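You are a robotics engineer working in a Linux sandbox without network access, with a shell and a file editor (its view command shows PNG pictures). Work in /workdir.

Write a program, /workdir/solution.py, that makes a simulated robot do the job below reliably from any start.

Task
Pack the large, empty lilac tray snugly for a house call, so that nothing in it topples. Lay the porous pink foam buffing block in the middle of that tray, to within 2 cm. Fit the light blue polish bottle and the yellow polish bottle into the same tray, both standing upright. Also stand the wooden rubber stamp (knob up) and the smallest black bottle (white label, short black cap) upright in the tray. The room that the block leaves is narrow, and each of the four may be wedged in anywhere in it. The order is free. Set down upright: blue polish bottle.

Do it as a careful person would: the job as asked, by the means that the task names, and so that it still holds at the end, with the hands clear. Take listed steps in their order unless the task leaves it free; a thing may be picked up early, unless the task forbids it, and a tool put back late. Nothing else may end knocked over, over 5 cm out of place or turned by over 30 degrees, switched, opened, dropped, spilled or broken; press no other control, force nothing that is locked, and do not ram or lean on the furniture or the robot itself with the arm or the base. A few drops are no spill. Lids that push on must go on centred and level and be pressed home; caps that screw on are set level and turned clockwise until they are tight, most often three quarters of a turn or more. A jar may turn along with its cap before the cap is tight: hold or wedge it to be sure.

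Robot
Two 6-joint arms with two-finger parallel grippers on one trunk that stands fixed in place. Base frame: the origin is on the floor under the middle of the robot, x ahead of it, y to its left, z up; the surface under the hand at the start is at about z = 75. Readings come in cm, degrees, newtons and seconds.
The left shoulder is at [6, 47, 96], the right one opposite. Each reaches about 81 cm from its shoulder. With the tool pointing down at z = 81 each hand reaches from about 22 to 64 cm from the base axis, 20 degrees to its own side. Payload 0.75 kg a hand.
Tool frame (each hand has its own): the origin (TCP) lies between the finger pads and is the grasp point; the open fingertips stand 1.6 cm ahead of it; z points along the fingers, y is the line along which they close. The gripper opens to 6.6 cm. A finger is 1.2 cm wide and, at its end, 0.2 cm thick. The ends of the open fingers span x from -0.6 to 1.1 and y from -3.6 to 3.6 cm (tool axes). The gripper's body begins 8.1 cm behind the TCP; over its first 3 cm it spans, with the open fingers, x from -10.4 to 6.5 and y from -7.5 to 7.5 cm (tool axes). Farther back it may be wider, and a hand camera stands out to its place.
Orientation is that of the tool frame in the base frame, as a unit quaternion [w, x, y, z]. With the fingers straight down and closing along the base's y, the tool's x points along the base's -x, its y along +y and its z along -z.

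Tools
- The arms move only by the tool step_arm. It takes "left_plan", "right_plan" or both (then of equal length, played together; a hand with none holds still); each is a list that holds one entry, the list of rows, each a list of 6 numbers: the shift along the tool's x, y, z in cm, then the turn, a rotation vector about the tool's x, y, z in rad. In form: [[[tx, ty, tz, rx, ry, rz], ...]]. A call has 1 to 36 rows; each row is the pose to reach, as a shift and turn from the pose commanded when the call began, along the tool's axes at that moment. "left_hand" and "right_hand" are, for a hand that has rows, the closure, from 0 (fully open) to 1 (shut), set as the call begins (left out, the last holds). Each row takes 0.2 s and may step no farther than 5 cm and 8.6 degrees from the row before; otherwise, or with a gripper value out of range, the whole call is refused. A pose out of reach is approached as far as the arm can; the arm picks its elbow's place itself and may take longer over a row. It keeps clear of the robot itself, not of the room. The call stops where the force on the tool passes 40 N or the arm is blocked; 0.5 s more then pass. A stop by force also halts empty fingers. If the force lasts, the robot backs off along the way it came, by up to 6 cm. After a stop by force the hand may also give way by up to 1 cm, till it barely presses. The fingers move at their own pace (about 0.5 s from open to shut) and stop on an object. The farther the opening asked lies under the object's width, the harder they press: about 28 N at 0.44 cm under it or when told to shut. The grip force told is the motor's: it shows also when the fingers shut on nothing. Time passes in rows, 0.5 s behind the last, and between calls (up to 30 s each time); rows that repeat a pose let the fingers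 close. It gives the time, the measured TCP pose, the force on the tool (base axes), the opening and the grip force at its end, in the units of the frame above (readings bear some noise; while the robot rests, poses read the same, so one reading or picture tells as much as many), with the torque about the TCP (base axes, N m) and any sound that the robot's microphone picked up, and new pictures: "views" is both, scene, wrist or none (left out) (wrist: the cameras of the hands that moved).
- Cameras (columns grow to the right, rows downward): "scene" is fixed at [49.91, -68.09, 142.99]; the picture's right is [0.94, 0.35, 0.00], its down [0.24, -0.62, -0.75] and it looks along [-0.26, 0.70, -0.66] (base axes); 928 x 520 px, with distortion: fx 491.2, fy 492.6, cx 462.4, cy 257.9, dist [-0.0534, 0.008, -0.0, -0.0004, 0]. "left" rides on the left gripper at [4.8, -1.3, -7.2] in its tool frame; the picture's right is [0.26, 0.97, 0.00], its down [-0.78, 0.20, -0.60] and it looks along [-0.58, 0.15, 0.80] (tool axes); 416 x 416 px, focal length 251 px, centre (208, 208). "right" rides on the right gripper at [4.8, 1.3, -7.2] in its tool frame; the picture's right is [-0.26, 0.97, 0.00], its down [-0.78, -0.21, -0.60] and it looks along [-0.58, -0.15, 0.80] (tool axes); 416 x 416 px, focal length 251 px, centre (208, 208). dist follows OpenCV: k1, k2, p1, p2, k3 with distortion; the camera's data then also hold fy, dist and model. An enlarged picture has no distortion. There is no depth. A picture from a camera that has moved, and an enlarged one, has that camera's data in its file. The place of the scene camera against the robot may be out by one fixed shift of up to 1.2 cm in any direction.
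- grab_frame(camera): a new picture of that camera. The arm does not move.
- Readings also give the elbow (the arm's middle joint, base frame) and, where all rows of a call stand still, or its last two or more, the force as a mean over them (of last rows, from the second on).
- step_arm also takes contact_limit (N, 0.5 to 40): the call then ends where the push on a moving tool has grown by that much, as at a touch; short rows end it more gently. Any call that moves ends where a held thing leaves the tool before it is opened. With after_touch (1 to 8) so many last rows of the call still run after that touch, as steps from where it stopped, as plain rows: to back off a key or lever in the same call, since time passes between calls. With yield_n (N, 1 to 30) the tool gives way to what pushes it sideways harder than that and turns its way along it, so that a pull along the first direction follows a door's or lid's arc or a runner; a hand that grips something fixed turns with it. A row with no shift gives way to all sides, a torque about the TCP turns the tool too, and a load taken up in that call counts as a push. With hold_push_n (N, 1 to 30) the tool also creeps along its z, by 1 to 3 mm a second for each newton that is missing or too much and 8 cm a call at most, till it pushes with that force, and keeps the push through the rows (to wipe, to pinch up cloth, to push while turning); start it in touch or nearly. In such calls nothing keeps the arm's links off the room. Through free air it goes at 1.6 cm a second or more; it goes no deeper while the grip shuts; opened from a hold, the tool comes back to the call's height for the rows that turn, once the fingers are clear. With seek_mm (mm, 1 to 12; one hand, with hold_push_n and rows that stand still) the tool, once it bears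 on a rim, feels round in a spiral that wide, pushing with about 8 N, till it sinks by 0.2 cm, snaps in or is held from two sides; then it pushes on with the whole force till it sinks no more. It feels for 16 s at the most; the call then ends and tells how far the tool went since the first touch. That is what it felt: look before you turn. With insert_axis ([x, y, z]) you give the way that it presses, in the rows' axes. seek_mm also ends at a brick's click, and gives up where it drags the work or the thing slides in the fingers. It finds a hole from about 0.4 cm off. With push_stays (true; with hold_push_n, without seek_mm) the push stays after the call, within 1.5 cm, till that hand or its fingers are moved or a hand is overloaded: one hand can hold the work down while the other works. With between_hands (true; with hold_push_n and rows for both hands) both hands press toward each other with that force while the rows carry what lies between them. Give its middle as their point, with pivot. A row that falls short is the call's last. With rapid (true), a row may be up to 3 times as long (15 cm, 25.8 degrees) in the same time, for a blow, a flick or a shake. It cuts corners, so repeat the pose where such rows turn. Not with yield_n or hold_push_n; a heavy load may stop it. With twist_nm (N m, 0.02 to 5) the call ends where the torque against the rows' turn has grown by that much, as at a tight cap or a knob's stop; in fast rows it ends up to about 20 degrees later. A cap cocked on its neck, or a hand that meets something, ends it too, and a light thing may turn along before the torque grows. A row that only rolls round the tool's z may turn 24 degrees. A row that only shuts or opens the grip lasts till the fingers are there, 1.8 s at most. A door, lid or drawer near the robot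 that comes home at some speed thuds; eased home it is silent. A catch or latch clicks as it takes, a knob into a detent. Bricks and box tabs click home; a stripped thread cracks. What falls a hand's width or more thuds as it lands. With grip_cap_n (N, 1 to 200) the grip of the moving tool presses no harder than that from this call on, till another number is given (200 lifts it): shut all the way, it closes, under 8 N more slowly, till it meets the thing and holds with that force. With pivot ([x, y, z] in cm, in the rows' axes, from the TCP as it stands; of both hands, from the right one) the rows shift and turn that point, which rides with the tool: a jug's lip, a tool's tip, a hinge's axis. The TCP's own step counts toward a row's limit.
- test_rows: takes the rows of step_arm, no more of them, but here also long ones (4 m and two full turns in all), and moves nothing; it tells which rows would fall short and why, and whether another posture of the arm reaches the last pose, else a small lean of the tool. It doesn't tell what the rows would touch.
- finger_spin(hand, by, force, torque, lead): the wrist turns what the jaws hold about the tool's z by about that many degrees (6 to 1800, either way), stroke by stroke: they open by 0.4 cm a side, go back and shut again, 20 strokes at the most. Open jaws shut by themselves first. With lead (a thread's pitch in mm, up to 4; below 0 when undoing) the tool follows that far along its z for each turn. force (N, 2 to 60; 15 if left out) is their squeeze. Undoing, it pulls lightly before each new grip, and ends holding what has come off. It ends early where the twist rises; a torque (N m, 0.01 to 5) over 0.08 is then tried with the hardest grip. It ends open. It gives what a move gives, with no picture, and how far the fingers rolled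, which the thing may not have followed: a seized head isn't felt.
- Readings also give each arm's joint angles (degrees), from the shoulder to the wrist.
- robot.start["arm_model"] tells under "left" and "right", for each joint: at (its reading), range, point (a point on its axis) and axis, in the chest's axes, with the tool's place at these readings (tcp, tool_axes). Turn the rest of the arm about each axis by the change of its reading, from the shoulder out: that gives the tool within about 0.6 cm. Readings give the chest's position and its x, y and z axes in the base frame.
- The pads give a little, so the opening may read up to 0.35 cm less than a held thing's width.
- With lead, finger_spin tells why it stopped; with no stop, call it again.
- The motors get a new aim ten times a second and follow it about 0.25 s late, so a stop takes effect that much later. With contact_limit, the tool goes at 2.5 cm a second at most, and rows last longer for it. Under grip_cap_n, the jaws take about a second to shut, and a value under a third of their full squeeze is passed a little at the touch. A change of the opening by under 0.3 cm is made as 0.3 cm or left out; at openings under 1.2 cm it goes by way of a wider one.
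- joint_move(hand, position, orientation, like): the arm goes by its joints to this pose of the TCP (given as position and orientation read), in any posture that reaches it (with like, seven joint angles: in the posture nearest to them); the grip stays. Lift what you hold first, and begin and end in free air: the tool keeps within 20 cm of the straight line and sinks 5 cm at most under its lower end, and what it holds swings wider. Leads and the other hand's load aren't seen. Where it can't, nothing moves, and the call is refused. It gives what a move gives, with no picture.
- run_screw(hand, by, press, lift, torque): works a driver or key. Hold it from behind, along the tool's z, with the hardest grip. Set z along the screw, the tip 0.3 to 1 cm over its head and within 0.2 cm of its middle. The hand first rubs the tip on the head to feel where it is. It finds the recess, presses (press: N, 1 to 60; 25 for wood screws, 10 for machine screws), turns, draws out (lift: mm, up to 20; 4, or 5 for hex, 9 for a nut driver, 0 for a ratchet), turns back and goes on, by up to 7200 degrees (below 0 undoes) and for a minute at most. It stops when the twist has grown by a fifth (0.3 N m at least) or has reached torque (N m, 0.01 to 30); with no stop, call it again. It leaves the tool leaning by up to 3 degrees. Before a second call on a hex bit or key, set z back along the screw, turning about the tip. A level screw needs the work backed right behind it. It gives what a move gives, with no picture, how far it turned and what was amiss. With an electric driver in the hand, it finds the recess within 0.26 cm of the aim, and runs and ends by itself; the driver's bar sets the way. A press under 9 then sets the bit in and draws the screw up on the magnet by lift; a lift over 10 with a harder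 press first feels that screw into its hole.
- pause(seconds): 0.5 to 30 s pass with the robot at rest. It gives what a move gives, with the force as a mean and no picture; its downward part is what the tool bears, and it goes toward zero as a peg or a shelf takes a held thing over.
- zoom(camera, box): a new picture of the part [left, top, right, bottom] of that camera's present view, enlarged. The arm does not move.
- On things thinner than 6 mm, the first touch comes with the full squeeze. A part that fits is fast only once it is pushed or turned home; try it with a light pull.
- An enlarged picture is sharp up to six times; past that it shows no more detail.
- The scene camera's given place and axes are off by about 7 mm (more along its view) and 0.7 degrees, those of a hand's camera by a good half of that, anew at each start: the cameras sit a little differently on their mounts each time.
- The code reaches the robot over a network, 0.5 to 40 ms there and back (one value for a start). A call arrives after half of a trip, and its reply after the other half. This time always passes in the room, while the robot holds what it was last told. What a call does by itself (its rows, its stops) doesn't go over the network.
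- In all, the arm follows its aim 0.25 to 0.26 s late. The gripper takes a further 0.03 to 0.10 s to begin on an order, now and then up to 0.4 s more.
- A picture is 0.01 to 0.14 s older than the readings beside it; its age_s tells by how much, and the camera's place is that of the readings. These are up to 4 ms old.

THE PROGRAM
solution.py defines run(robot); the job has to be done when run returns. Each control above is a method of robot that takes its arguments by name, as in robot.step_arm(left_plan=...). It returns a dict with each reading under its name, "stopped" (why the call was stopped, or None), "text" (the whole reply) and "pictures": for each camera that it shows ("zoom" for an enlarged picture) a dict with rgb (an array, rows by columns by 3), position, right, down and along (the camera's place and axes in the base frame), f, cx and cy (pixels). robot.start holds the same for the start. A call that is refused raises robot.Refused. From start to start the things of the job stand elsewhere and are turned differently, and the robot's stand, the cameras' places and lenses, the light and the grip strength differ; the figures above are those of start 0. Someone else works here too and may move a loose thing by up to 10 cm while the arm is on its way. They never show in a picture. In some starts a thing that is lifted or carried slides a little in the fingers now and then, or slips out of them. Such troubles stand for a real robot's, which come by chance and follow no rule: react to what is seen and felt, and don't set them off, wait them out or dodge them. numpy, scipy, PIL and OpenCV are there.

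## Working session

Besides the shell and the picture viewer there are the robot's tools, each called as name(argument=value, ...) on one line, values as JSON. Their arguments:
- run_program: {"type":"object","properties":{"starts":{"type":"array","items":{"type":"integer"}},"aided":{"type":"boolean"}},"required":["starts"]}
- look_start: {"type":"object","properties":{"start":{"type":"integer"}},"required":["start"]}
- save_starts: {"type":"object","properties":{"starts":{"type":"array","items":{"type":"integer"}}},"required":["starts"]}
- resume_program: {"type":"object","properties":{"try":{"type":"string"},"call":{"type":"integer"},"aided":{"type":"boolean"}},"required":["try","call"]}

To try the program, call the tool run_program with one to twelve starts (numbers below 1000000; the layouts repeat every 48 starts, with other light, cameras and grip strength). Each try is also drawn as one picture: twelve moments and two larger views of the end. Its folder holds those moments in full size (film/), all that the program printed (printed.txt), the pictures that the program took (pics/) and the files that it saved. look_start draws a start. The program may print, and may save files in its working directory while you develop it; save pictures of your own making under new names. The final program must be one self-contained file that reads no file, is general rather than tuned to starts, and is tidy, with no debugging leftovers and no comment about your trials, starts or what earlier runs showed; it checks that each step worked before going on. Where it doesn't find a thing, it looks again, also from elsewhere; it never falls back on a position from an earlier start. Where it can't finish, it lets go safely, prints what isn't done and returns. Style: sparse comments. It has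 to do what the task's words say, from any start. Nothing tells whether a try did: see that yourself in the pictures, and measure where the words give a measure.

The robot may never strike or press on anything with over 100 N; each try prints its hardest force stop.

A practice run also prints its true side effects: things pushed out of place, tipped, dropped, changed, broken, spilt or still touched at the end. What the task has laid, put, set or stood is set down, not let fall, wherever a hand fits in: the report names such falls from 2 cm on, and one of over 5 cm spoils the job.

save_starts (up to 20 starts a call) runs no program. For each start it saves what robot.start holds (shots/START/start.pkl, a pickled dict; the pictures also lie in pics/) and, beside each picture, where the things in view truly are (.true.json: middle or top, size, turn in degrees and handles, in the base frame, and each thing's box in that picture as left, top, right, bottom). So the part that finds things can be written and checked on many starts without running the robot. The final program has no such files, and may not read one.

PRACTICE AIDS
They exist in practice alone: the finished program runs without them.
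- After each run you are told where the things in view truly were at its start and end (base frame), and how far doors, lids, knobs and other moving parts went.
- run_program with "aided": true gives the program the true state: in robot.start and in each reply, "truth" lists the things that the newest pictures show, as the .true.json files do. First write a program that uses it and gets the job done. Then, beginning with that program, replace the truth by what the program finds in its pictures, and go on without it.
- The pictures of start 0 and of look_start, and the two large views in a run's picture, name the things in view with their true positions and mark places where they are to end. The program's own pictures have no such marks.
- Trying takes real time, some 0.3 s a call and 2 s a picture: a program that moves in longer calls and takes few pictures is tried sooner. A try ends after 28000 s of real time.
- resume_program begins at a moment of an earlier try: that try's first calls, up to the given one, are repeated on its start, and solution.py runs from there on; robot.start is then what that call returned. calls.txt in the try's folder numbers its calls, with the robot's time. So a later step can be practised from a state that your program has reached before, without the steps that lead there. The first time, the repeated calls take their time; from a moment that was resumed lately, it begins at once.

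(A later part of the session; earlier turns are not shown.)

```bash
cd /workdir; wc -l src/*.py; cat src/a_vision.py
```

```text
  471 src/a_vision.py
  184 src/b_arm.py
  698 src/c_job.py
 1353 total
"""Pack the lilac tray: the block in the middle, three bottles and the stamp upright beside it.

Things are found by fitting their outlines to the pictures. Every grip and every set-down is
steered by the hand camera, which sees fingers, load and tray at once. Units: cm and rad.
"""
from contextlib import suppress
from copy import copy
from typing import NamedTuple

import cv2
import numpy as np
from numpy.linalg import inv, norm
from scipy.optimize import minimize
from scipy.spatial import ConvexHull
from scipy.spatial.transform import Rotation

TABLE = 75.0
BRINK = 18  # the front of the deck that the arms stand on
WORK_X, WORK_Y = (16, 52), (-50, 44)
FLOOR = 0.4
INNER = np.array([5.2, 4.2])
UP = np.array([0.0, 0.0, 1.0])


class Trouble(Exception):
    """A step did not work out."""


# ---------------------------------------------------------------- poses

def turn(vector):
    return cv2.Rodrigues(np.asarray(vector, float))[0]


def turn_of(R):
    return Rotation.from_matrix(R).as_rotvec()


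def frame(p=(0, 0, 0), R=np.eye(3)):
    T = np.eye(4)
    T[:3, :3], T[:3, 3] = R, p
    return T


def flat(x, y, z, yaw=0.0):
    return frame((x, y, z), turn(UP * yaw))


def apply(T, points):
    return np.asarray(points) @ T[:3, :3].T + T[:3, 3]


def about(pivot, R):
    return frame(pivot - R @ pivot, R)


def raised(T, height):
    return frame(UP * height) @ T


def yaw_of(T):
    return np.arctan2(T[1, 0], T[0, 0])


def lean_of(T):
    return np.arccos(np.clip(T[2, 2], -1, 1))


def wrap(angle, period=2 * np.pi):
    return (angle + period / 2) % period - period / 2


def righting(axis):
    """The shortest turn that points the axis up."""
    normal = np.cross(axis, UP)
    return turn(normal / (norm(normal) + 1e-12) * np.arctan2(norm(normal), axis[2]))


# ---------------------------------------------------------------- shapes

def lathe(profile):
    a = np.arange(32) * np.pi / 16
    return np.concatenate([np.c_[r * np.cos(a), r * np.sin(a), np.full(32, z)] for r, z in profile])


def slab(hx, hy, corner, levels):
    return np.array([[sx * (hx - corner + (corner - inset) * np.cos(a)),
                      sy * (hy - corner + (corner - inset) * np.sin(a)), z]
                     for inset, z in levels for sx in (1, -1) for sy in (1, -1)
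                     for a in np.linspace(0, np.pi / 2, 4)])


def box(xs, ys, zs):
    return np.array([[x, y, z] for x in xs for y in ys for z in zs], float)


class Shape:
    """Convex parts. `seen` tells how much each outline point counts as an edge.

    `light` weighs brightness against hue in an edge; None means that the edges are where pink ends.
    Above the height `rim`, a darker inside makes no edge of the first part: that is how a rim's inner edge looks.
    """

    def __init__(self, parts, seen=None, light=1.0, rim=np.inf):
        self.parts, self.seen, self.light, self.rim = parts, seen, light, rim
        self.points = np.concatenate(parts)
        self.planes = [np.unique(ConvexHull(p).equations.round(3), axis=0) for p in parts]

    def solids(self, T, margin=0.0):
        back = inv(T)
        return [planes @ back - [0, 0, 0, margin] for planes in self.planes]


def mirrored(parts, width):
    return [(np.array(p, float) + [0, width / 2, 0]) * [1, side, 1] for p in parts for side in (1, -1)]


def finger_tips(width):
    tip = np.r_[box((.75, -.24), (.01, .19), (1.6,)),
                [[1.4, .49, -3.5], [-2.02, .49, -3.5], [1.78, 2.42, -3.5], [-1.5, 2.42, -3.5]]]
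    return Shape(mirrored([tip], width), seen=lambda X: X[:, 2] > -2)


def fingers(width):
    blade = np.r_[box((.75, -.25), (0, .2), (1.6,)),
                  [[1.8, .7, -6.5], [-3.1, .7, -6.5], [2.4, 3.8, -6.5], [-2.2, 3.8, -6.5]]]
    return Shape(mirrored([blade, box((-2, 2.4), (.6, 7), (-3.5, -8))], width))


def block_face(width=2.52):
    """The block's pink top; it narrows in a grip."""
    return Shape([box((-4.5, 4.5), (-.44 * width, .44 * width), (2.49, 2.5))],
                 seen=lambda X: np.where(abs(X[:, 0]) > 4.49, 3, 1), light=None)


def side_on(shape):
    """The shape as seen from the side, where it looks a little slimmer and its ends best tell its distance."""
    low, high = shape.points[:, 2].min(), shape.points[:, 2].max()
    return Shape([part * [.975, .975, 1] for part in shape.parts],
                 seen=lambda X: np.where((X[:, 2] < low + .15) | (X[:, 2] > high - .25), 4, 1))


PALM = [box((-10.4, 6.5), (-7.5, 7.5), (-8.1, -11)), box((3, 7.6), (-3.6, 3.6), (-5.8, -10.5))]
DECK = Shape([box((-40, BRINK), (-62, 62), (78, 84))])
TRAY = Shape([slab(5.5, 4.5, .6, [(.13, 0), (0, .4), (0, 1.76), (.04, 1.8)])], light=.3, rim=1.7)
WALLS = Shape([box((5.2 * s, 5.5 * s), (-4.5, 4.5), (0, 1.8)) for s in (1, -1)]
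              + [box((-5.5, 5.5), (4.2 * s, 4.5 * s), (0, 1.8)) for s in (1, -1)])
BLOCK = Shape([slab(4.5, 1.26, .1, [(.05, 0), (0, .1), (0, 2.35), (.1, 2.44)]), slab(4.48, 1.15, .05, [(0, 2.48), (0, 2.5)])],
              seen=lambda X: (abs(X[:, 2] - 2.35) > .12) * np.where(abs(X[:, 0]) > 4.35, 3, 1), light=.5)
POLISH = Shape([lathe([(1.14, 0), (1.49, .25), (1.51, 2.6), (1.42, 3.1), (1.14, 3.5), (.8, 3.75)]),
                lathe([(.905, 3.82), (.775, 7.1), (.7, 7.2)])])
PRIMER = Shape([lathe([(.86, 0), (.99, .2), (.975, 3.3), (.9, 3.7), (.6, 3.95)]),
                lathe([(.79, 4.05), (.695, 6.7), (.63, 6.8)])], seen=lambda X: abs(X[:, 2] - 4) > .1)
STAMP = Shape([slab(1.14, 1.14, .25, [(.1, .36), (0, .48), (0, 1.49), (.1, 1.61)]),
               lathe([(.7, 1.61), (.54, 3.2)]),
               lathe([(.54, 3.2), (1, 4.6), (1.17, 5.2), (1.15, 5.7), (1.1, 6.1), (.81, 6.4), (.3, 6.6)])],
              seen=lambda X: abs(X[:, 2] - 3.2) > .05)


class Thing:
    """Footprint: a rectangle of these half sizes, grown by the radius. The origin is the middle of the foot.

    Colour: log red/green, log blue/green and log green of one part, each less the table's, and their spreads.
    """

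    def __init__(self, name, shape, colour, spread, part=0, half=(0, 0), radius=0.0, period=None,
                 grip=0.0, width=0.0, force=0.0):
        self.name, self.shape, self.part = name, shape, part
        self.colour, self.spread = np.float32(colour), np.float32(spread)
        self.half, self.radius, self.period = np.array(half, float), radius, period
        self.grip, self.width, self.force = grip, width, force
        self.from_above = block_face() if shape is BLOCK else shape
        self.from_side = shape if shape is BLOCK else side_on(shape)
        self.good = .7 if shape is STAMP else .85 if shape in (BLOCK, TRAY) else .78
        self.height, self.thickness = shape.points[:, 2].max(), max(radius, half[1])
        self.pose, self.attempts, self.missed_at = None, 0, []

    @property
    def toppled(self):
        return lean_of(self.pose) > .3

    @property
    def closeup(self):
        return self.from_side if self.toppled else self.from_above


def make_things():
    polish = dict(radius=1.5, grip=5.9, width=1.8, force=18)
    return (Thing("tray", TRAY, (-.1, .38, .05), (.07, .12, .6), half=(5.5, 4.5), period=np.pi),
            Thing("buffing block", BLOCK, (.16, .37, .05), (.09, .12, .45), half=(4.5, 1.25), period=np.pi,
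                  part=1, grip=2.4, width=2.5, force=7),
            Thing("blue bottle", POLISH, (-.39, .43, .05), (.14, .16, .45), **polish),
            Thing("yellow bottle", POLISH, (-.09, -.34, .2), (.09, .14, .45), **polish),
            Thing("stamp", STAMP, (-.02, -.06, .05), (.07, .1, .45), part=2, half=(1.18, 1.18), period=np.pi / 2,
                  grip=5.2, width=2.3, force=15),
            Thing("black bottle", PRIMER, (-.08, .13, -1.3), (.15, .18, .35), part=1, radius=1.0,
                  grip=5.9, width=1.6, force=18))


# ---------------------------------------------------------------- pictures

def camera_pose(picture):
    axes = np.array([picture["right"], picture["down"], picture["along"]], float).T
    return frame(picture["position"], Rotation.from_matrix(axes).as_matrix())


class View:
    """A pinhole picture with the camera's pose."""

    def __init__(self, picture, pose=None):
        self.rgb, self.f = np.ascontiguousarray(picture["rgb"]), picture["f"]
        self.centre = np.array([picture["cx"], picture["cy"]]) - .5
        self.size = np.array(self.rgb.shape[1::-1])
        self.pose = camera_pose(picture) if pose is None else pose
        if "dist" in picture:
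            K = np.array([[self.f, 0, self.centre[0]], [0, self.f, self.centre[1]], [0, 0, 1]])
            lens = K.copy()
            lens[1, 1] = picture.get("fy", self.f)
            self.rgb = cv2.undistort(self.rgb, lens, np.array(picture["dist"], float), None, K)
        self.soft = cv2.GaussianBlur(self.rgb.astype(np.float32), (0, 0), .7)
        self.lab = cv2.cvtColor(self.soft / 255, cv2.COLOR_RGB2Lab)
        self._slopes, self._tint = {}, None

    def channels(self, light):
        if light is None:
            return self.lab[..., 1:2] / (self.lab[..., :1] + 20) * np.float32([50, 0, 0])
        return self.lab * np.float32([light, 1, 1])

    def depth(self, points):
        return np.maximum((points - self.pose[:3, 3]) @ self.pose[:3, 2], .3)

    def pixels(self, points):
        across = (points - self.pose[:3, 3]) @ self.pose[:3, :2]
        return across / self.depth(points)[..., None] * self.f + self.centre

    def contains(self, uv):
        return ((uv > 3) & (uv < self.size - 4)).all(-1)

    def rays(self, uv):
        return (uv - self.centre) / self.f @ self.pose[:3, :2].T + self.pose[:3, 2]

    def on_level(self, uv, z):
        rays = self.rays(uv)
        return self.pose[:3, 3] + rays * (z - self.pose[2, 3]) / np.minimum(rays[..., 2:], -.05)

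    def covered(self, solids):
        """The pixels that show one of the solids or lie next to one."""
        uv = np.dstack(np.meshgrid(*(np.arange(1.5, side, 4) for side in self.size)))
        mask = hidden(self.pose[:3, 3] + 150 * self.rays(uv.reshape(-1, 2)), self.pose[:3, 3], solids)
        mask = cv2.resize(mask.reshape(uv.shape[:2]).astype(np.float32), self.rgb.shape[1::-1])
        return cv2.dilate(mask, np.ones((7, 7)))

    def slopes(self, light):
        """Edge strength across each of eight directions, from 0 to 1."""
        if light not in self._slopes:
            lab = cv2.GaussianBlur(self.channels(light), (0, 0), 1.0)
            gx, gy = cv2.Sobel(lab, -1, 1, 0) / 8, cv2.Sobel(lab, -1, 0, 1) / 8
            g = np.array([norm(gx * np.cos(a) + gy * np.sin(a), axis=2) for a in np.arange(8) * np.pi / 8], np.float32)
            self._slopes[light] = g / (g + 1.5)
        return self._slopes[light]

    def tint(self):
        """Colours measured against the table's, which takes out the light and the camera's cast."""
        if self._tint is None:
            r, g, b = np.log(self.soft + 8).transpose(2, 0, 1)
            tint = np.dstack([r - g, b - g, g])
            uv = self.pixels(grid(WORK_X, WORK_Y, .7, TABLE))
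            seen = lookup(tint, uv[self.contains(uv)])
            wood = seen[(seen[:, 0] > .08) & (seen[:, 1] < -.08)]
            self._tint = tint - np.median(wood if len(wood) > 20 else tint.reshape(-1, 3), 0)
        return self._tint

    def likeness(self, colour, spread):
        return np.exp(-.5 * (((self.tint() - colour) / spread) ** 2).sum(2) / 1.5)


def grid(xs, ys, step, z):
    return np.array([[x, y, z] for x in np.arange(xs[0], xs[1] + .01, step) for y in np.arange(ys[0], ys[1] + .01, step)])


def lookup(image, uv):
    uv = np.clip(uv.round().astype(int), 0, np.array(image.shape[1::-1]) - 1)
    return image[uv[..., 1], uv[..., 0]]


def hidden(points, eye, solids):
    """Which points have one of the convex solids between them and the eye."""
    out = np.zeros(len(points), bool)
    for planes in solids:
        start, rate = points @ planes[:, :3].T + planes[:, 3], (eye - points) @ planes[:, :3].T
        t = -start / np.where(abs(rate) < 1e-9, 1e-9, rate)
        out |= np.where(rate <= -1e-9, t, 0).max(1, initial=0) < np.where(rate > -1e-9, t, 1).min(1, initial=1)
    return out


def outline(view, shape, T, solids=(), gap=3.0):
    """The visible outline: points in the shape's frame, outward picture normals, and their parts."""
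    own, found = shape.solids(T, .02), []
    for k, part in enumerate(shape.parts):
        world = apply(T, part)
        uv, z = view.pixels(world), view.depth(world)
        i = cv2.convexHull(uv.astype(np.float32), returnPoints=False)[:, 0]
        j = np.roll(i, -1)
        edge = uv[j] - uv[i]
        length = norm(edge, axis=1) + 1e-9
        ends = np.r_[0, np.cumsum(length)]
        along = np.arange(gap / 2, min(ends[-1], 5000), gap)
        m = np.searchsorted(ends, along) - 1
        a = (along - ends[m]) / length[m]
        a = a * z[i[m]] / (a * z[i[m]] + (1 - a) * z[j[m]])
        X = part[i[m]] + a[:, None] * (part[j[m]] - part[i[m]])
        rows = np.c_[X, edge[m, ::-1] / length[m, None] * [1, -1], np.full(len(m), k)]
        rows = rows.repeat(view.contains(view.pixels(apply(T, X))) * (shape.seen(X) if shape.seen else 1), axis=0)
        found.append(rows[~hidden(apply(T, rows[:, :3]), view.pose[:3, 3], [*own[:k], *own[k + 1:], *solids])])
    rows = np.concatenate(found)
    return rows[:, :3], rows[:, 3:5], rows[:, 5]


def edges(view, uv, normals, reach, light, lit):
    """Offset and strength of the likeliest edge along each normal."""
    t = np.arange(-reach - 1.5, reach + 1.6, .5)
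    lines = uv[:, None] + t[None, :, None] * normals[:, None]
    side, image = normals[:, None, ::-1] * [1, -1], view.channels(light)
    profile = sum(cv2.remap(image, (lines + k * side).astype(np.float32), None, cv2.INTER_LINEAR,
                            borderMode=cv2.BORDER_REPLICATE) for k in (-1, 0, 1)) / 3
    fall, t = profile[:, :-4] - profile[:, 4:], t[2:-2]
    fall[lit, :, 0] = np.maximum(fall[lit, :, 0], 0)
    g = np.maximum(fall[..., 0] - .7, 0) if light is None else norm(fall, axis=2)
    peak = (g[:, 1:-1] >= g[:, :-2]) & (g[:, 1:-1] > g[:, 2:])
    k = (peak * np.sqrt(g[:, 1:-1]) * np.exp(-.5 * (t[1:-1] / reach) ** 2)).argmax(1) + 1
    a, b, c = (g[np.arange(len(k)), k + d] for d in (-1, 0, 1))
    return t[k] + .25 * (a - c) / np.minimum(a - 2 * b + c, -1e-6) * peak.any(1), b * peak.any(1)


class Fit(NamedTuple):
    pose: np.ndarray
    match: float  # the share of the outline that lies on an edge
    doubt: float  # how unsure the lean still is


def refine(view, shape, T, guess, sigma, pivot, solids, reaches):
    """Pull the outline onto the edges. Sigma: how far the guess may shift, and turn about the pivot."""
    weight, anchor = np.asarray(sigma, float) ** -2, apply(inv(guess), pivot)
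    for reach in reaches:
        X, normals, part = outline(view, shape, T, solids)
        if len(X) < 10:
            return Fit(T, 0, np.inf)
        P, centre = apply(T, X), apply(T, anchor)
        uv = view.pixels(P)
        offset, strength = edges(view, uv, normals, reach, shape.light, (part == 0) & (X[:, 2] > shape.rim))
        pull = (normals @ view.pose[:3, :2].T * view.f
                - ((uv - view.centre) * normals).sum(1)[:, None] * view.pose[:3, 2]) / view.depth(P)[:, None]
        J = np.c_[pull, np.cross(P - centre, pull)]
        moved, step = np.r_[centre - pivot, turn_of(T[:3, :3] @ guess[:3, :3].T)], np.zeros(6)
        for _ in range(4):
            w = strength / (strength + 4) / (1 + ((offset - J @ step) / (.3 * reach)) ** 2) ** 2
            variance = inv(J.T @ (J * w[:, None]) + np.diag(weight))
            step = variance @ (J.T @ (w * offset) - moved * weight)
        T = frame(step[:3]) @ about(centre, turn(step[3:])) @ T
    match = np.exp(-.5 * ((offset - J @ step) / .8) ** 2) * np.clip((strength - 1) / 3, 0, 1)
    return Fit(T, match.mean(), np.sqrt(variance[[3, 4], [3, 4]].max()))


def edge_scores(view, slopes, uv, normals, radius):
    """How well the outline lies on edges, for each shift in the picture within the radius."""
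    steps = np.arange(-radius, radius + 1, max(1.5, radius / 25))
    shifts = np.stack(np.meshgrid(steps, steps), -1).reshape(-1, 1, 2)
    bins = (np.arctan2(normals[:, 1], normals[:, 0]) / np.pi * 8).round().astype(int) % 8
    at = np.clip((uv + shifts).round().astype(int), 0, view.size - 1)
    return shifts, (slopes[bins, at[..., 1], at[..., 0]] * view.contains(at)).mean(1)


def fit(view, shape, guess, sigma, solids=(), pivot=None, tries=10, enough=.85):
    """Refine from several beginnings and give the best fit.

    Most lie around the guess. Some lie nearer than the best so far, as an outline may catch on an inner edge.
    """
    sigma, pivot = np.asarray(sigma, float), guess[:3, 3] if pivot is None else pivot
    rng, best, best_score = np.random.default_rng(0), Fit(guess, 0, np.inf), -np.inf
    full = len(outline(view, shape, guess, solids)[0])
    for k in range(tries if full >= 10 else 0):
        d = rng.normal(size=6) * sigma * [.5, .5, 1, .7, .7, 1] * (k > 1)
        T = frame(d[:3]) @ about(pivot, turn(d[3:])) @ guess
        X, normals, _ = outline(view, shape, T, solids, gap=5)
        if k % 4 == 3:
            T = frame(rng.uniform(.04, .08) * (view.pose - best.pose)[:3, 3]) @ best.pose
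        elif k and len(X) > 5:
            P = apply(T, X)
            scale = view.depth(P).mean() / view.f
            shifts, scores = edge_scores(view, view.slopes(shape.light), view.pixels(P), normals, 2.5 * sigma[0] / scale)
            T = frame(view.pose[:3, :2] @ shifts[scores.argmax(), 0] * scale) @ T
        reaches = (14, 10, 7, 5, 4, 3, 2, 2) if k % 3 == 2 or shape.light is None else (6, 5, 4, 3, 2, 2)
        T, match, doubt = refine(view, shape, T, guess, sigma, pivot, solids, reaches)
        moved = np.r_[apply(T @ inv(guess), pivot) - pivot, turn_of(T[:3, :3] @ guess[:3, :3].T)] / sigma
        score = match * min(1, len(outline(view, shape, T, solids)[0]) / (.7 * full)) - .003 * moved @ moved
        if score > best_score:
            best, best_score = Fit(T, match, doubt), score
        if best_score > enough:
            break
    return best


def colour_points(view, thing, T, solids=()):
    """Picture points just inside and just outside the thing's coloured part."""
    X, normals, part = outline(view, thing.shape, T, solids, gap=4)
    uv, normals = view.pixels(apply(T, X[part == thing.part])), normals[part == thing.part]
    depth = .45 * view.f / view.depth(T[:3, 3])
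    return uv - depth * normals, uv + depth * normals


def colour_match(view, thing, T, solids=()):
    """How much the outline has the thing's colour inside and, unless that is the table's too, not outside."""
    like = view.likeness(thing.colour, thing.spread)
    inside, outside = (lookup(like, uv).sum() / max(1, len(uv)) for uv in colour_points(view, thing, T, solids))
    return float(max(0, inside - outside * (thing.shape is not STAMP)))


def attitudes(thing, lying):
    """Ways the thing can rest on a level surface at the origin."""
    if lying:
        rest = frame(UP * thing.thickness, turn([0, np.pi / 2, 0])) @ frame(-UP * thing.height / 2)
        return [flat(0, 0, 0, a) @ rest for a in np.arange(24) * np.pi / 12]
    count = 1 if thing.period is None else 4 if thing.period < 2 else 18
    return [flat(0, 0, 0, k * (thing.period or 0) / count) for k in range(count)]


def proposals(view, thing, places, lying, clear, tile=5.0):
    """Poses near the places at which edges and colours suggest the thing, the likeliest first."""
    like = view.likeness(thing.colour, thing.spread) * clear
    slopes = view.slopes(thing.shape.light)
    slopes = (slopes - .7 * np.roll(slopes, 4, axis=0)) * clear
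    found = []
    for place in places:
        middle = place + UP * (1 if lying else thing.height / 2)
        centre, scale = view.pixels(middle), view.f / view.depth(middle)
        near = lookup(like, centre + grid((-5, 5), (-5, 5), .5, 0)[:, :2] * scale)
        if not view.contains(centre) or (near > .3).sum() < 3:
            continue
        for attitude in attitudes(thing, lying):
            T = frame(place) @ attitude
            X, normals, _ = outline(view, thing.shape, T, gap=max(2, scale / 2.5))
            inside, outside = colour_points(view, thing, T)
            if len(X) < 10 or len(inside) < 4:
                continue
            shifts, scores = edge_scores(view, slopes, view.pixels(apply(T, X)), normals, .65 * tile * scale)
            scores += .5 * lookup(like, inside[::2] + shifts).mean(1)
            scores -= .5 * lookup(like, outside[::2] + shifts).mean(1) * (thing.shape is not STAMP)
            moves = view.on_level(centre + shifts[:, 0], middle[2]) - middle
            scores -= abs(moves).max(1) > .7 * tile
            found.append((scores.max(), frame(moves[scores.argmax()]) @ T))
    return [T for _, T in sorted(found, key=lambda option: -option[0])]


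def detect(view, thing, places, lying=False, solids=(), unlikely=(), slack=.01):
    """Search the tiles around the places for the thing; gives its pose and a score."""
    clear = 1 - .5 * view.covered(solids)
    best, tried = (None, 0.0), []
    for T in proposals(view, thing, places, lying, clear):
        if sum(norm((T - other)[:3, 3]) < 3 for other in tried) >= 3:
            continue
        tried.append(T)
        sigma = [1, 1, 20 * slack, slack, slack, .3]
        T, match, _ = refine(view, thing.shape, T, T, sigma, T[:3, 3], solids, (5, 4, 3, 3, 2, 2))
        shown = lookup(clear, view.pixels(apply(T, outline(view, thing.shape, T, solids)[0])))
        share = len(shown) / max(1, len(outline(view, thing.shape, T)[0]))
        score = (match * min(1, share / .6) * min(1, colour_match(view, thing, T, solids) / .3)
                 * shown.sum() / max(1, len(shown)) * .6 ** sum(norm(T[:2, 3] - p[:2]) < 2.2 for p in unlikely))
        best = max(best, (T, score), key=lambda option: option[1])
        if len(tried) == 24:
            break
    return best
```

```bash
cd /workdir; cat src/b_arm.py
```

```text
# ---------------------------------------------------------------- arms

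JOINTS = [0, 1, 3, 4, 5, 6]
OPEN = 6.6
DOUBT = .06
FRICTION = np.radians([.12, 1.13, .47, .15, .22, .2])


def pointing(heading, tilt=0.0):
    """The tool pointing down, then tilted toward the heading; its camera trails."""
    return turn(UP * heading) @ turn([0, np.pi - tilt, 0])


def twist(T):
    return np.r_[T[:3, 3], turn_of(T[:3, :3])]


class Arm:
    """Moves to true tool poses: allows for joint friction and for the error of the readings."""

    def __init__(self, robot, side):
        self.robot, self.side = robot, side
        model = robot.start["arm_model"][side]
        chest = frame(robot.start["chest position"], np.array(robot.start["chest axes"]).T)
        self.zero, self.limits = np.radians(model["at"])[JOINTS], np.radians(model["range"])[JOINTS].T
        self.points = apply(chest, model["point"])[JOINTS]
        self.axes = np.array([chest[:3, :3] @ model["axis"][j] / norm(model["axis"][j]) for j in JOINTS])
        self.home = chest @ frame(model["tcp"], Rotation.from_matrix(np.transpose(model["tool_axes"])).as_matrix())
        self.shoulder, self.wrist = self.points[1], apply(inv(self.home), self.points[4])
        self.upper, self.fore = norm(self.points[[1, 4]] - self.points[2], axis=1)
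        self.rest = frame(self.shoulder * [1, .85, 1] + [22, 0, 8], pointing(0))
        self.skew, self.shift, self.doubt = np.eye(3), np.zeros(3), DOUBT
        self.friction, self.sag = FRICTION, np.zeros(6)
        self.load = self.held = None
        self.read(robot.start)
        self.aim = self.q
        self.mount = inv(self.pose) @ camera_pose(robot.start["pictures"][side])

    def forward(self, q):
        """Tool pose as read, and its Jacobian."""
        T, axes, points = np.eye(4), [], []
        for axis, point, angle in zip(self.axes, self.points, q - self.zero):
            axes.append(T[:3, :3] @ axis)
            points.append(apply(T, point))
            T = T @ about(point, turn(axis * angle))
        T = T @ self.home
        return T, np.r_[np.cross(axes, T[:3, 3] - points).T, np.transpose(axes)]

    def true(self, q):
        T = self.forward(q)[0]
        return frame(T[:3, 3] + self.shift, self.skew @ T[:3, :3])

    def as_read(self, T):
        return frame(T[:3, 3] - self.shift, self.skew.T @ T[:3, :3])

    @property
    def pose(self):
        return self.true(self.q)

    def correct(self, T):
        """Take it that the tool is truly at T."""
        read = self.forward(self.q)[0]
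        self.skew, self.shift = T[:3, :3] @ read[:3, :3].T, T[:3, 3] - read[:3, 3]
        if self.load:
            self.load.pose = T @ self.held

    def bearing(self, T):
        """Distance and direction of the wrist from the shoulder, and the tool's heading against that."""
        out = apply(T, self.wrist) - self.shoulder
        direction = np.arctan2(out[1], out[0])
        return norm(out), direction, wrap(np.arctan2(-T[0, 1], T[1, 1]) - direction)

    def solve(self, T, q=None):
        """Joint angles for a tool pose, or None."""
        T = self.as_read(T)
        if q is None:
            swing, roll = np.subtract(self.bearing(T)[1:], self.bearing(self.home)[1:])
            q = self.zero + self.axes[:, 2] * [swing, 0, 0, 0, 0, roll]
        for _ in range(25):
            F, J = self.forward(q)
            error = np.r_[T[:3, 3] - F[:3, 3], turn_of(T[:3, :3] @ F[:3, :3].T)]
            if abs(error).max() < 1e-3:
                return q if (q > self.limits[0] + .03).all() and (q < self.limits[1] - .03).all() else None
            step = np.linalg.lstsq(J, error, rcond=None)[0]
            q = q + step / max(1, abs(step).max() / .4)
        return None

    def bend(self, T):
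        """The angle between the forearm and the tool."""
        out = apply(T, self.wrist) - self.shoulder
        reach, level = norm(out), np.cross(UP, out)
        dip = np.arccos(min(1, (self.fore ** 2 + reach ** 2 - self.upper ** 2) / (2 * self.fore * reach)))
        return np.arccos(np.clip(T[:3, 2] @ turn(level / norm(level) * dip) @ out / reach, -1, 1))

    def strain(self, T):
        """A cost for working near the ends of the arm's range, or with the wrist so straight that it loses a way to turn."""
        T = self.as_read(T)
        reach, _, roll = self.bearing(T)
        return ((max(0, reach - 51) / 3.5) ** 2 + 100 * max(0, reach - 58.3) + .1 * roll ** 2
                + 30 * max(0, abs(roll) - 2.6) + 50 * max(0, .45 - self.bend(T)) ** 2)

    def read(self, reply):
        q = np.radians(reply[self.side + "_joint angles"])[JOINTS]
        T, J = self.forward(q)
        rounding = reply[self.side + "_position"] - T[:3, 3]
        self.q = q + J[:3].T @ np.linalg.solve(J[:3] @ J[:3].T + 300 * np.eye(3), rounding)
        self.width = reply[self.side + "_width"]

    def step(self, rows, **options):
        try:
            reply = self.robot.step_arm(**{self.side + "_plan": [np.array(rows).tolist()]}, **options)
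        except self.robot.Refused as refusal:
            raise Trouble(f"a move of the {self.side} arm was refused: {refusal}")
        self.read(reply)
        if self.load:
            self.load.pose = self.pose @ self.held
        if reply["stopped"]:
            self.aim = self.q
            raise Trouble(f"the {self.side} arm was stopped: {reply['stopped']}")

    def between(self, a, b):
        """Joint aims after a up to b, none more than a row from the one before."""
        jump = twist(inv(self.forward(a)[0]) @ self.forward(b)[0])
        if norm(jump[:3]) < 4.7 and norm(jump[3:]) < .14:
            return [b]
        return self.between(a, (a + b) / 2) + self.between((a + b) / 2, b)

    def move(self, T, pace=2.0, touching=False):
        """Go in a straight line, aiming each joint past its goal by what friction will hold back."""
        begin, q, lag = self.pose, self.q, self.aim - self.sag - self.q
        goal = self.solve(T, q) if norm(twist(inv(begin) @ T) * [1, 1, 1, 30, 30, 30]) < 15 else None
        goal = self.solve(T) if goal is None else goal
        if goal is None:
            raise Trouble(f"the {self.side} arm cannot reach {T[:3, 3].round()}")
        travel, before = goal - q, lag
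        self.doubt = min(DOUBT, self.doubt + .04 * abs(travel).max() ** 2)
        count = int(max(norm(T[:3, 3] - begin[:3, 3]) / pace, abs(travel).max() / .08)) + 2
        aims = [self.aim]
        for u in (1 - np.cos(np.pi * np.arange(1, count + 1) / count)) / 2:
            blend = self.q + u * travel
            ahead = self.solve(frame(begin[:3, 3] + u * (T - begin)[:3, 3], self.true(blend)[:3, :3]), blend)
            ahead = blend if ahead is None or abs(ahead - blend).max() > .5 else ahead
            rate = (ahead - q) * count if count > 2 else travel
            way = np.sign(rate) * (abs(rate) > .001)
            q, lag = ahead, np.where(way, way * self.friction, lag)
            aims += self.between(aims[-1], q + lag + self.sag)
        for k in range(1, len(aims), 30):
            back, part = inv(self.forward(self.aim)[0]), aims[k:k + 30]
            self.step([twist(back @ self.forward(a)[0]) for a in part + part[-1:]])
            self.aim = part[-1]
        if not touching:
            miss, short = (goal - self.q) * abs(way), abs(travel).max() < .25
            turned_back = short * (way * before < -.5 * self.friction) * (abs(travel) > .012)
            self.friction = np.clip(self.friction + .15 * way * miss * turned_back, .6 * FRICTION, 1.6 * FRICTION)
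            self.sag = np.clip(self.sag + miss * (.6 if short else 1), -.06, .06)

    def jaws(self, width, force=15):
        self.step(np.zeros((7 if width == 0 else 3, 6)), grip_cap_n=force,
                  **{self.side + "_hand": float(np.clip(1 - width / OPEN, 0, 1))})

    def view(self):
        return View(self.robot.grab_frame(camera=self.side)["pictures"][self.side], self.pose @ self.mount)

    def calibrate(self):
        """Find how the camera sits against the fingers, from two openings."""
        for width, spread in ((OPEN, .4), (3.0, .2)):
            self.jaws(width)
            view = self.view()
            view.pose = self.mount
            T, match, _ = fit(view, finger_tips(self.width), np.eye(4), [spread] * 3 + [.005] * 3, tries=30, enough=.9)
            if match > .6:
                self.mount = inv(T) @ self.mount
        self.jaws(OPEN)

    def sees(self, T, points, solids):
        """Which points the camera would see with the tool at T."""
        camera = T @ self.mount
        local = apply(inv(camera), points)
        return (abs(local[:, :2]).max(1) < .8 * local[:, 2]) & ~hidden(points, camera[:3, 3], solids)

    def solids(self):
        return fingers(self.width).solids(self.pose, .05)
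```

```bash
cd /workdir; sed -n 1,360p src/c_job.py
```

```text
# ---------------------------------------------------------------- room in the tray

# Places (x, y, yaw) in the tray for the block, two polish bottles, the stamp and the black bottle.
LAYOUT = np.array([[.21, -.83, -.151], [.03, 2.34, 0], [3.34, 1.84, 0], [-3.03, 2.64, 0], [-3.84, -2.84, 0]])
SIGNS = np.array([[1, 1], [1, -1], [-1, -1], [-1, 1]])


def spin(yaw):
    return np.array([[np.cos(yaw), -np.sin(yaw)], [np.sin(yaw), np.cos(yaw)]])


def on_floor(place):
    return flat(place[0], place[1], FLOOR, place[2])


def corners(thing, place):
    return place[:2] + (SIGNS * thing.half) @ spin(place[2]).T


def distances(points, thing, place):
    out = abs((points - place[:2]) @ spin(place[2])) - thing.half
    return norm(np.maximum(out, 0), axis=1) + np.minimum(out.max(1), 0) - thing.radius


def gaps(free, fixed):
    """The gaps from each free thing to the walls and to every other thing."""
    found, others = [], dict(fixed)
    for a, here in free.items():
        found += list((INNER - abs(corners(a, here))).min(0) - a.radius)
        found += [min(distances(corners(a, here), b, there).min() - a.radius,
                      distances(corners(b, there), a, here).min() - b.radius) for b, there in others.items()]
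        others[a] = here
    return np.array(found)


def arrange(free, fixed):
    """Shift the places that are still free so that the narrowest gap is as wide as can be."""
    first = np.array(list(free.values()))

    def tightness(x):
        places = dict(zip(free, first + x.reshape(-1, 3) * [1, 1, .25]))
        astray = sum(max(0, norm(p[:2]) - 1.1) ** 2 for thing, p in places.items() if thing.half[0] > 3)
        return .05 * np.logaddexp.reduce(-gaps(places, fixed) / .05) + .01 * x @ x + astray

    x = minimize(tightness, np.zeros(first.size), method="L-BFGS-B", options=dict(maxiter=30)).x
    return dict(zip(free, first + x.reshape(-1, 3) * [1, 1, .25]))


# ---------------------------------------------------------------- the job

CARRY = 9.5
HOVER = TABLE + 12.5
ATTEMPTS = 8
RIMS = np.r_[box(np.linspace(-5, 5, 11), (-4.5, 4.5), (1.8,)), box((-5.5, 5.5), np.linspace(-4, 4, 11), (1.8,))]
# Heights of the load's foot on the way into the tray, each with the error that is allowed there.
DESCENT = ((CARRY - FLOOR, .45), (4.5, .22), (3, .17), (1.8, .17), (.5, .25))


def hover(T):
    return raised(T, max(6.5, HOVER - T[2, 3]))


def backed(arm, T):
    """The tool drawn up and back, so that its camera still sees the same place, but not over the deck."""
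    back = np.clip((T[:3, 0] * 2.5 - T[:3, 2] * 1.1 * (hover(T) - T)[2, 3]) * [1, 1, 0], -6, 6)
    back[0] = max(back[0], min(0, BRINK - (T @ arm.mount)[0, 3]))
    poses = [frame(back * share) @ hover(T) for share in (1, .6, .3, 0)]
    return next((P for P in poses if arm.strain(P) < 9 and arm.solve(P) is not None), poses[-1])


def turns(thing, T):
    """The turns about its own axis that leave the thing the same; if it is toppled, the one with its y level."""
    angles = np.arange(0, 6.28, thing.period or np.pi / 12)
    if lean_of(T) > .3:
        angles = [np.arctan2(-T[2, 1], -T[2, 0])]
    return [flat(0, 0, 0, a) for a in angles]


def grasps(thing):
    """Tool poses in the thing's frame, each with a cost."""
    if thing.toppled:
        return [(frame((min(-.3, thing.thickness - 1.9), 0, thing.grip), pointing(0, tilt) @ turn(UP * roll)), roll / 2)
                for tilt in np.radians([56, 63, 72, 90, 110]) for roll in (0, np.pi)]
    headings = np.arange(6) * np.pi / 12 if thing.shape is STAMP else [0]
    return [(frame(UP * thing.grip, pointing(heading, tilt)) @ frame((-.2, 0, 0)), 4 * tilt ** 2)
            for tilt in np.radians([0, 12, 22, 32]) for heading in headings]


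def surface(thing, T):
    """Points all over a thing."""
    if thing.shape is TRAY:
        return apply(T, RIMS)
    return apply(T, np.concatenate([np.r_[p[::3], (p[::3] + p[::-3]) / 2] for p in thing.shape.parts]))


def clearance(hand, T, points, furniture):
    """About how far the hand at T stays from the points and the table, and its body from the furniture."""
    def distance(shape, points):
        return min((points @ planes[:, :3].T + planes[:, 3]).max(1).min() for planes in shape.planes)

    body = apply(T, hand.points[hand.points[:, 2] < 0])
    return min(distance(hand, apply(inv(T), points)), distance(furniture, body),
               apply(T, hand.points)[:, 2].min() - TABLE + .7, body[:, 2].min() - TABLE)


class Job:
    def __init__(self, robot):
        self.robot = robot
        self.tray, *self.items = make_things()
        self.block = self.items[0]
        self.arms = [Arm(robot, side) for side in ("left", "right")]
        self.overview = View(robot.start["pictures"]["scene"])
        self.slots, self.packed = {}, {}
        self.ground = self.furniture = None

    def others(self, thing):
        return {other: other.pose for other in (self.tray, *self.items) if other is not thing and other.pose is not None}

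    def in_tray(self, place):
        return self.tray.pose @ on_floor(place)

    def place_of(self, T):
        T = inv(self.tray.pose) @ T
        return np.array([T[0, 3], T[1, 3], yaw_of(T)])

    def over_tray(self, T):
        return self.tray.pose is not None and (abs(self.place_of(T)[:2]) < INNER).all()

    def set_pose(self, thing, T):
        thing.pose = T
        for other, place in self.packed.items():
            other.pose = self.in_tray(place)

    # ---- seeing

    def in_the_way(self, thing, arm=None):
        """The solids that may hide the thing; for the tray, not what is in it."""
        solids = DECK.planes + (arm.solids() if arm else [])
        for other, T in self.others(thing).items():
            if thing is not self.tray or arm and other is arm.load or not self.over_tray(T):
                solids += (WALLS if other is self.tray else other.shape).solids(T, .08)
        return solids

    def shows(self, arm, view, thing, points=35):
        return len(outline(view, thing.shape, thing.pose, self.in_the_way(thing, arm))[0]) >= points

    def fit_filled(self, view, sigma, solids, pivot, tries):
        """Fit the tray as one with what is packed, which hides its rim but shows its lean; then by the rim alone."""
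        places = {thing: on_floor(place) for thing, place in self.packed.items()}
        parts = [apply(P, part) for thing, P in places.items() for part in thing.from_above.parts]
        whole = Shape(TRAY.parts + parts, light=.5, rim=TRAY.rim)
        T, _, doubt = fit(view, whole, self.tray.pose, sigma, solids, pivot, tries, .78)
        solids = sum((thing.shape.solids(T @ P, .08) for thing, P in places.items()), solids)
        rim = refine(view, TRAY, T, T, [.15, .15, .07, .003, .003, .02], pivot, solids, (8, 6, 4, 3, 2, 2))
        return rim._replace(doubt=doubt)

    def sight(self, arm, view, thing, spread):
        """Fit a resting thing near its known place. As it rests level, it also shows how the hand leans."""
        guess, tcp, solids = thing.pose, arm.pose[:3, 3], self.in_the_way(thing, arm)
        pivot = apply(guess, UP * thing.height / 2) if thing.toppled else np.r_[guess[:2, 3], tcp[2]]

        def attempt(shift, lean):
            yaw = min(.25, .15 * shift) if thing.period else .005
            height, yaw = (1, .15) if thing.toppled else (min(shift, .7), yaw)
            sigma, tries = [shift, shift, height, lean, lean, yaw], int(6 + 10 * shift)
            if thing is self.tray and self.packed:
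                return self.fit_filled(view, sigma, solids, pivot, tries)
            return fit(view, thing.closeup, guess, sigma, solids, pivot, tries, thing.good + .08)

        found = attempt(spread, DOUBT if thing.toppled else arm.doubt)
        if found.match < thing.good:
            wider = attempt(spread + .6, 1.3 * DOUBT)
            found = wider if wider.match > found.match + .1 else found
        T, match, doubt = found
        if match < thing.good - .2 or spread >= 1 and colour_match(view, thing, T, solids) < .06:
            arm.doubt = DOUBT
            return False
        if not thing.toppled:
            fix = about(tcp, righting(T[:3, 2]))
            fix[2, 3] += TABLE + FLOOR * (thing is not self.tray and self.over_tray(T)) - (fix @ T)[2, 3]
            arm.correct(fix @ arm.pose)
            if match > thing.good:
                arm.doubt = min(DOUBT, 1.3 * doubt)
            view.pose, T = fix @ view.pose, fix @ T
        self.set_pose(thing, T)
        return True

    def search(self, view, thing, around=None, arm=None):
        """Search a picture for the thing, standing or else lying; gives its pose and a score."""
        places = grid(WORK_X, WORK_Y, 5, TABLE)
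        if around is not None:
            places = grid((-10, 10), (-10, 10), 5, TABLE) + around * [1, 1, 0]
        unlikely = [T[:3, 3] for other, T in self.others(thing).items() if self.tray not in (other, thing)] + thing.missed_at
        solids, slack = self.in_the_way(thing, arm), max(.02, arm.doubt) if arm else .01
        T, score = detect(view, thing, places, False, solids, unlikely, slack)
        T = T if T is None else flat(T[0, 3], T[1, 3], TABLE, yaw_of(T))
        if score < .7 and thing.height > 3 and thing.attempts:
            return max((T, score), detect(view, thing, places, True, solids, unlikely, slack), key=lambda found: found[1])
        return T, score

    def seek(self, arm, view, thing):
        """Find a thing at or around its known place in a hand's picture."""
        if self.sight(arm, view, thing, 1.3):
            return True
        T, score = self.search(view, thing, thing.pose[:3, 3], arm)
        if score > .5:
            self.set_pose(thing, T)
        return score > .5 and self.sight(arm, view, thing, 1.0)

    def lookout(self, point, distance, swing=0.0):
        """Take a hand's picture of a point on the table; gives the arm and the view."""
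        options = []
        for arm in self.arms:
            heading = arm.bearing(frame(point, pointing(0)))[1] + swing
            for tilt in (0, .2, .4, .6):
                T = frame([*point[:2], TABLE], pointing(heading, tilt)) @ frame((2, 0, -distance))
                if arm.solve(T) is not None and arm.sees(T, np.array([point - [2, 0, 0]]), DECK.planes)[0]:
                    options.append((arm.strain(T) + 3 * tilt ** 2 + 99 * bool(self.other(arm).load), arm, T))
        if not options:
            return None, None
        _, arm, T = min(options, key=lambda option: option[0])
        self.park(self.other(arm))
        arm.move(raised(T, max(0, TABLE + CARRY + arm.held[2, 3] - T[2, 3])) if arm.load else T, 3)
        return arm, arm.view()

    def vantage(self, arm, T):
        """A pose beside T, turned the same way, from which the camera sees the most of the tray past the load."""
        rims, jaws, options = apply(self.tray.pose, RIMS * [1.15, 1.15, 1]), fingers(arm.width), []
        for shift in grid((-14, 14), (-14, 14), 2, 0):
            P = frame(shift) @ T
            if P[0, 3] >= min(T[0, 3], BRINK + 6):
                solids = jaws.solids(P, .3) + arm.load.shape.solids(P @ arm.held, .3) + DECK.planes
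                options.append((norm(shift) / 60 + arm.strain(P) / 40 - arm.sees(P, rims, solids).mean(), P))
        return next((P for _, P in sorted(options, key=lambda option: option[0]) if arm.solve(P) is not None), T)

    def pictures_of(self, thing):
        """Ever wider looks for a thing: over its last place, by the scene camera, then all over the table."""
        last = None if thing.pose is None else thing.pose[:3, 3]
        if last is not None:
            yield *self.lookout(last, 21), last
        for arm in self.arms:
            self.park(arm)
        yield None, View(self.robot.grab_frame(camera="scene")["pictures"]["scene"], self.overview.pose), None
        for swing in () if last is None else (1.4, -1.4):
            yield *self.lookout(last, 21, swing), last
        for point in grid((26, 42), (-40, 32), 16, TABLE)[[0, 1, 2, 3, 4, 9, 8, 7, 6, 5]]:
            yield *self.lookout(point, 21), point

    def find(self, thing):
        best = (None, .35)
        for arm, view, around in self.pictures_of(thing):
            if view:
                best = max(best, self.search(view, thing, around, arm), key=lambda found: found[1])
            if best[1] > .5:
                break
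        if best[0] is None:
            thing.attempts += ATTEMPTS // 2
            thing.missed_at.clear()
            raise Trouble(f"the {thing.name} is not to be seen")
        self.set_pose(thing, best[0])

    def sight_load(self, arm, view):
        """Measure how the load sits in the fingers."""
        thing, tool = arm.load, arm.pose
        if arm.width < .5 * thing.width:
            raise Trouble(f"the {thing.name} is not in the fingers")
        shape = block_face(arm.width + .08) if thing is self.block else thing.shape
        shape = thing.from_side if abs(arm.held[2, 2]) < .7 else shape
        own = copy(view)
        own.pose = arm.mount
        solids = [planes @ tool for planes in self.in_the_way(thing, arm)]
        sigma = [.12, .08, .3, .012, .04, .04 if thing.period else .003]
        found = fit(own, shape, arm.held, sigma, solids, np.zeros(3), 4, thing.good)
        sigma = np.multiply(sigma, [3, 2, 2, 2, 4, 3])
        if found.match < thing.good - .06:
            wider = fit(own, shape, arm.held, sigma, solids, np.zeros(3), 20)
            found = wider if wider.match > found.match + .04 else found
        if found.match < .55:
            swung = max((fit(own, shape, frame(R=turn([0, angle, 0])) @ arm.held, sigma, solids, np.zeros(3), 5)
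                         for angle in (-1.4, -1.05, -.7, -.35, .35, .7, 1.05, 1.4)), key=lambda option: option.match)
            found = swung if swung.match > max(.6, found.match + .15) else found
        if found.match > .45:
            arm.held = found.pose
        thing.pose = tool @ arm.held
        return found.match > .45

    def sight_packed(self, arm, view, spread=.15):
        """Measure where the packed things stand; gives those that are seen to stand on the tray's floor."""
        seen = set()
        for thing in [thing for thing in self.packed if self.shows(arm, view, thing)]:
            sigma = [spread, spread, .02, .003, .003, .3 * spread if thing.period else .003]
            solids = self.in_the_way(thing, arm)
            T, match, _ = fit(view, thing.closeup, thing.pose, sigma, solids, None, int(25 * spread), thing.good)
            if match > .55:
                change = self.place_of(T) - self.packed[thing]
                self.packed[thing] = self.packed[thing] + np.r_[change[:2], wrap(change[2])] * (.6 if spread < .2 else .9)
                thing.pose = self.in_tray(self.packed[thing])
                seen.add(thing)
        return seen

    def look_at_tray(self, swing=0.0):
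        for _ in range(3):
            if self.tray.pose is not None:
                arm, view = self.lookout(self.tray.pose[:3, 3], 15.5, swing)
                if view and self.seek(arm, view, self.tray):
                    return arm, view
                swing = 0
            self.find(self.tray)
        raise Trouble("the tray is not to be seen from above")

    def inspect(self):
        """Look into the tray from several sides; what is not seen well placed there has to be packed again."""
        unseen = set(self.packed)
        for swing in (0, 1.2, -1.2, 2.2):
            arm, view = self.look_at_tray(swing)
            unseen -= self.sight_packed(arm, view, .3 if swing == 0 else .6)
            if not unseen:
                break
        for thing, place in list(self.packed.items()):
            if thing in unseen or gaps({thing: place}, {}).min() < -.4 or thing is self.block and norm(place[:2]) > 1.8:
                del self.packed[thing]

    # ---- planning

    def obstacles(self, others):
        brink = box([BRINK], np.arange(*WORK_Y), [DECK.points[:, 2].max()])
        return (np.concatenate([brink] + [surface(other, T) for other, T in others.items()]),
                sum((other.shape.solids(T, .3) for other, T in others.items() if other.height > 3), DECK.planes))

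    def opening(self, thing):
        return thing.width + (1.2 if self.over_tray(thing.pose) else 2.2)

    def best_turn(self, arm, thing, T, grasp, opening, obstacles):
        """The cheapest of the equal ways to hold the thing at T: its cost and the turn."""
        points, solids = obstacles
        jaws, found = fingers(opening), []
        hand = Shape(jaws.parts + PALM)
        along = np.linspace(-1, 1, 5)[:, None]
        middle = apply(T, UP * thing.height / 2 + along * ([4, 0, 0] if thing is self.block else UP * .3 * thing.height))
        rims = apply(self.tray.pose, RIMS)
        for same in turns(thing, T):
            tool = T @ same @ grasp
            cost = max(arm.strain(tool), arm.strain(raised(tool, CARRY)))
            if cost > 60:
                continue
            room = clearance(hand, tool, points, self.furniture)
            cost += 3 * max(0, 1 - room) ** 2 + 50 * max(0, .35 - room) + 3 * (1 - arm.sees(tool, middle, solids).mean())
            if self.over_tray(T):
                seen = arm.sees(tool, rims, solids + jaws.solids(tool)).reshape(2, -1).sum(1)
                cost += 2 * np.exp(-seen / 2.5).sum()
            found.append((cost, same))
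        for cost, same in sorted(found, key=lambda f: f[0]):
            if all(arm.solve(raised(T @ same @ grasp, height)) is not None for height in (0, CARRY)):
                return cost, same
        return np.inf, None

    def transfer(self, thing, here, there, others, ways=None):
        """The cheapest way to take a thing from one pose to another: cost, arm, grasp and the turns at both ends."""
```

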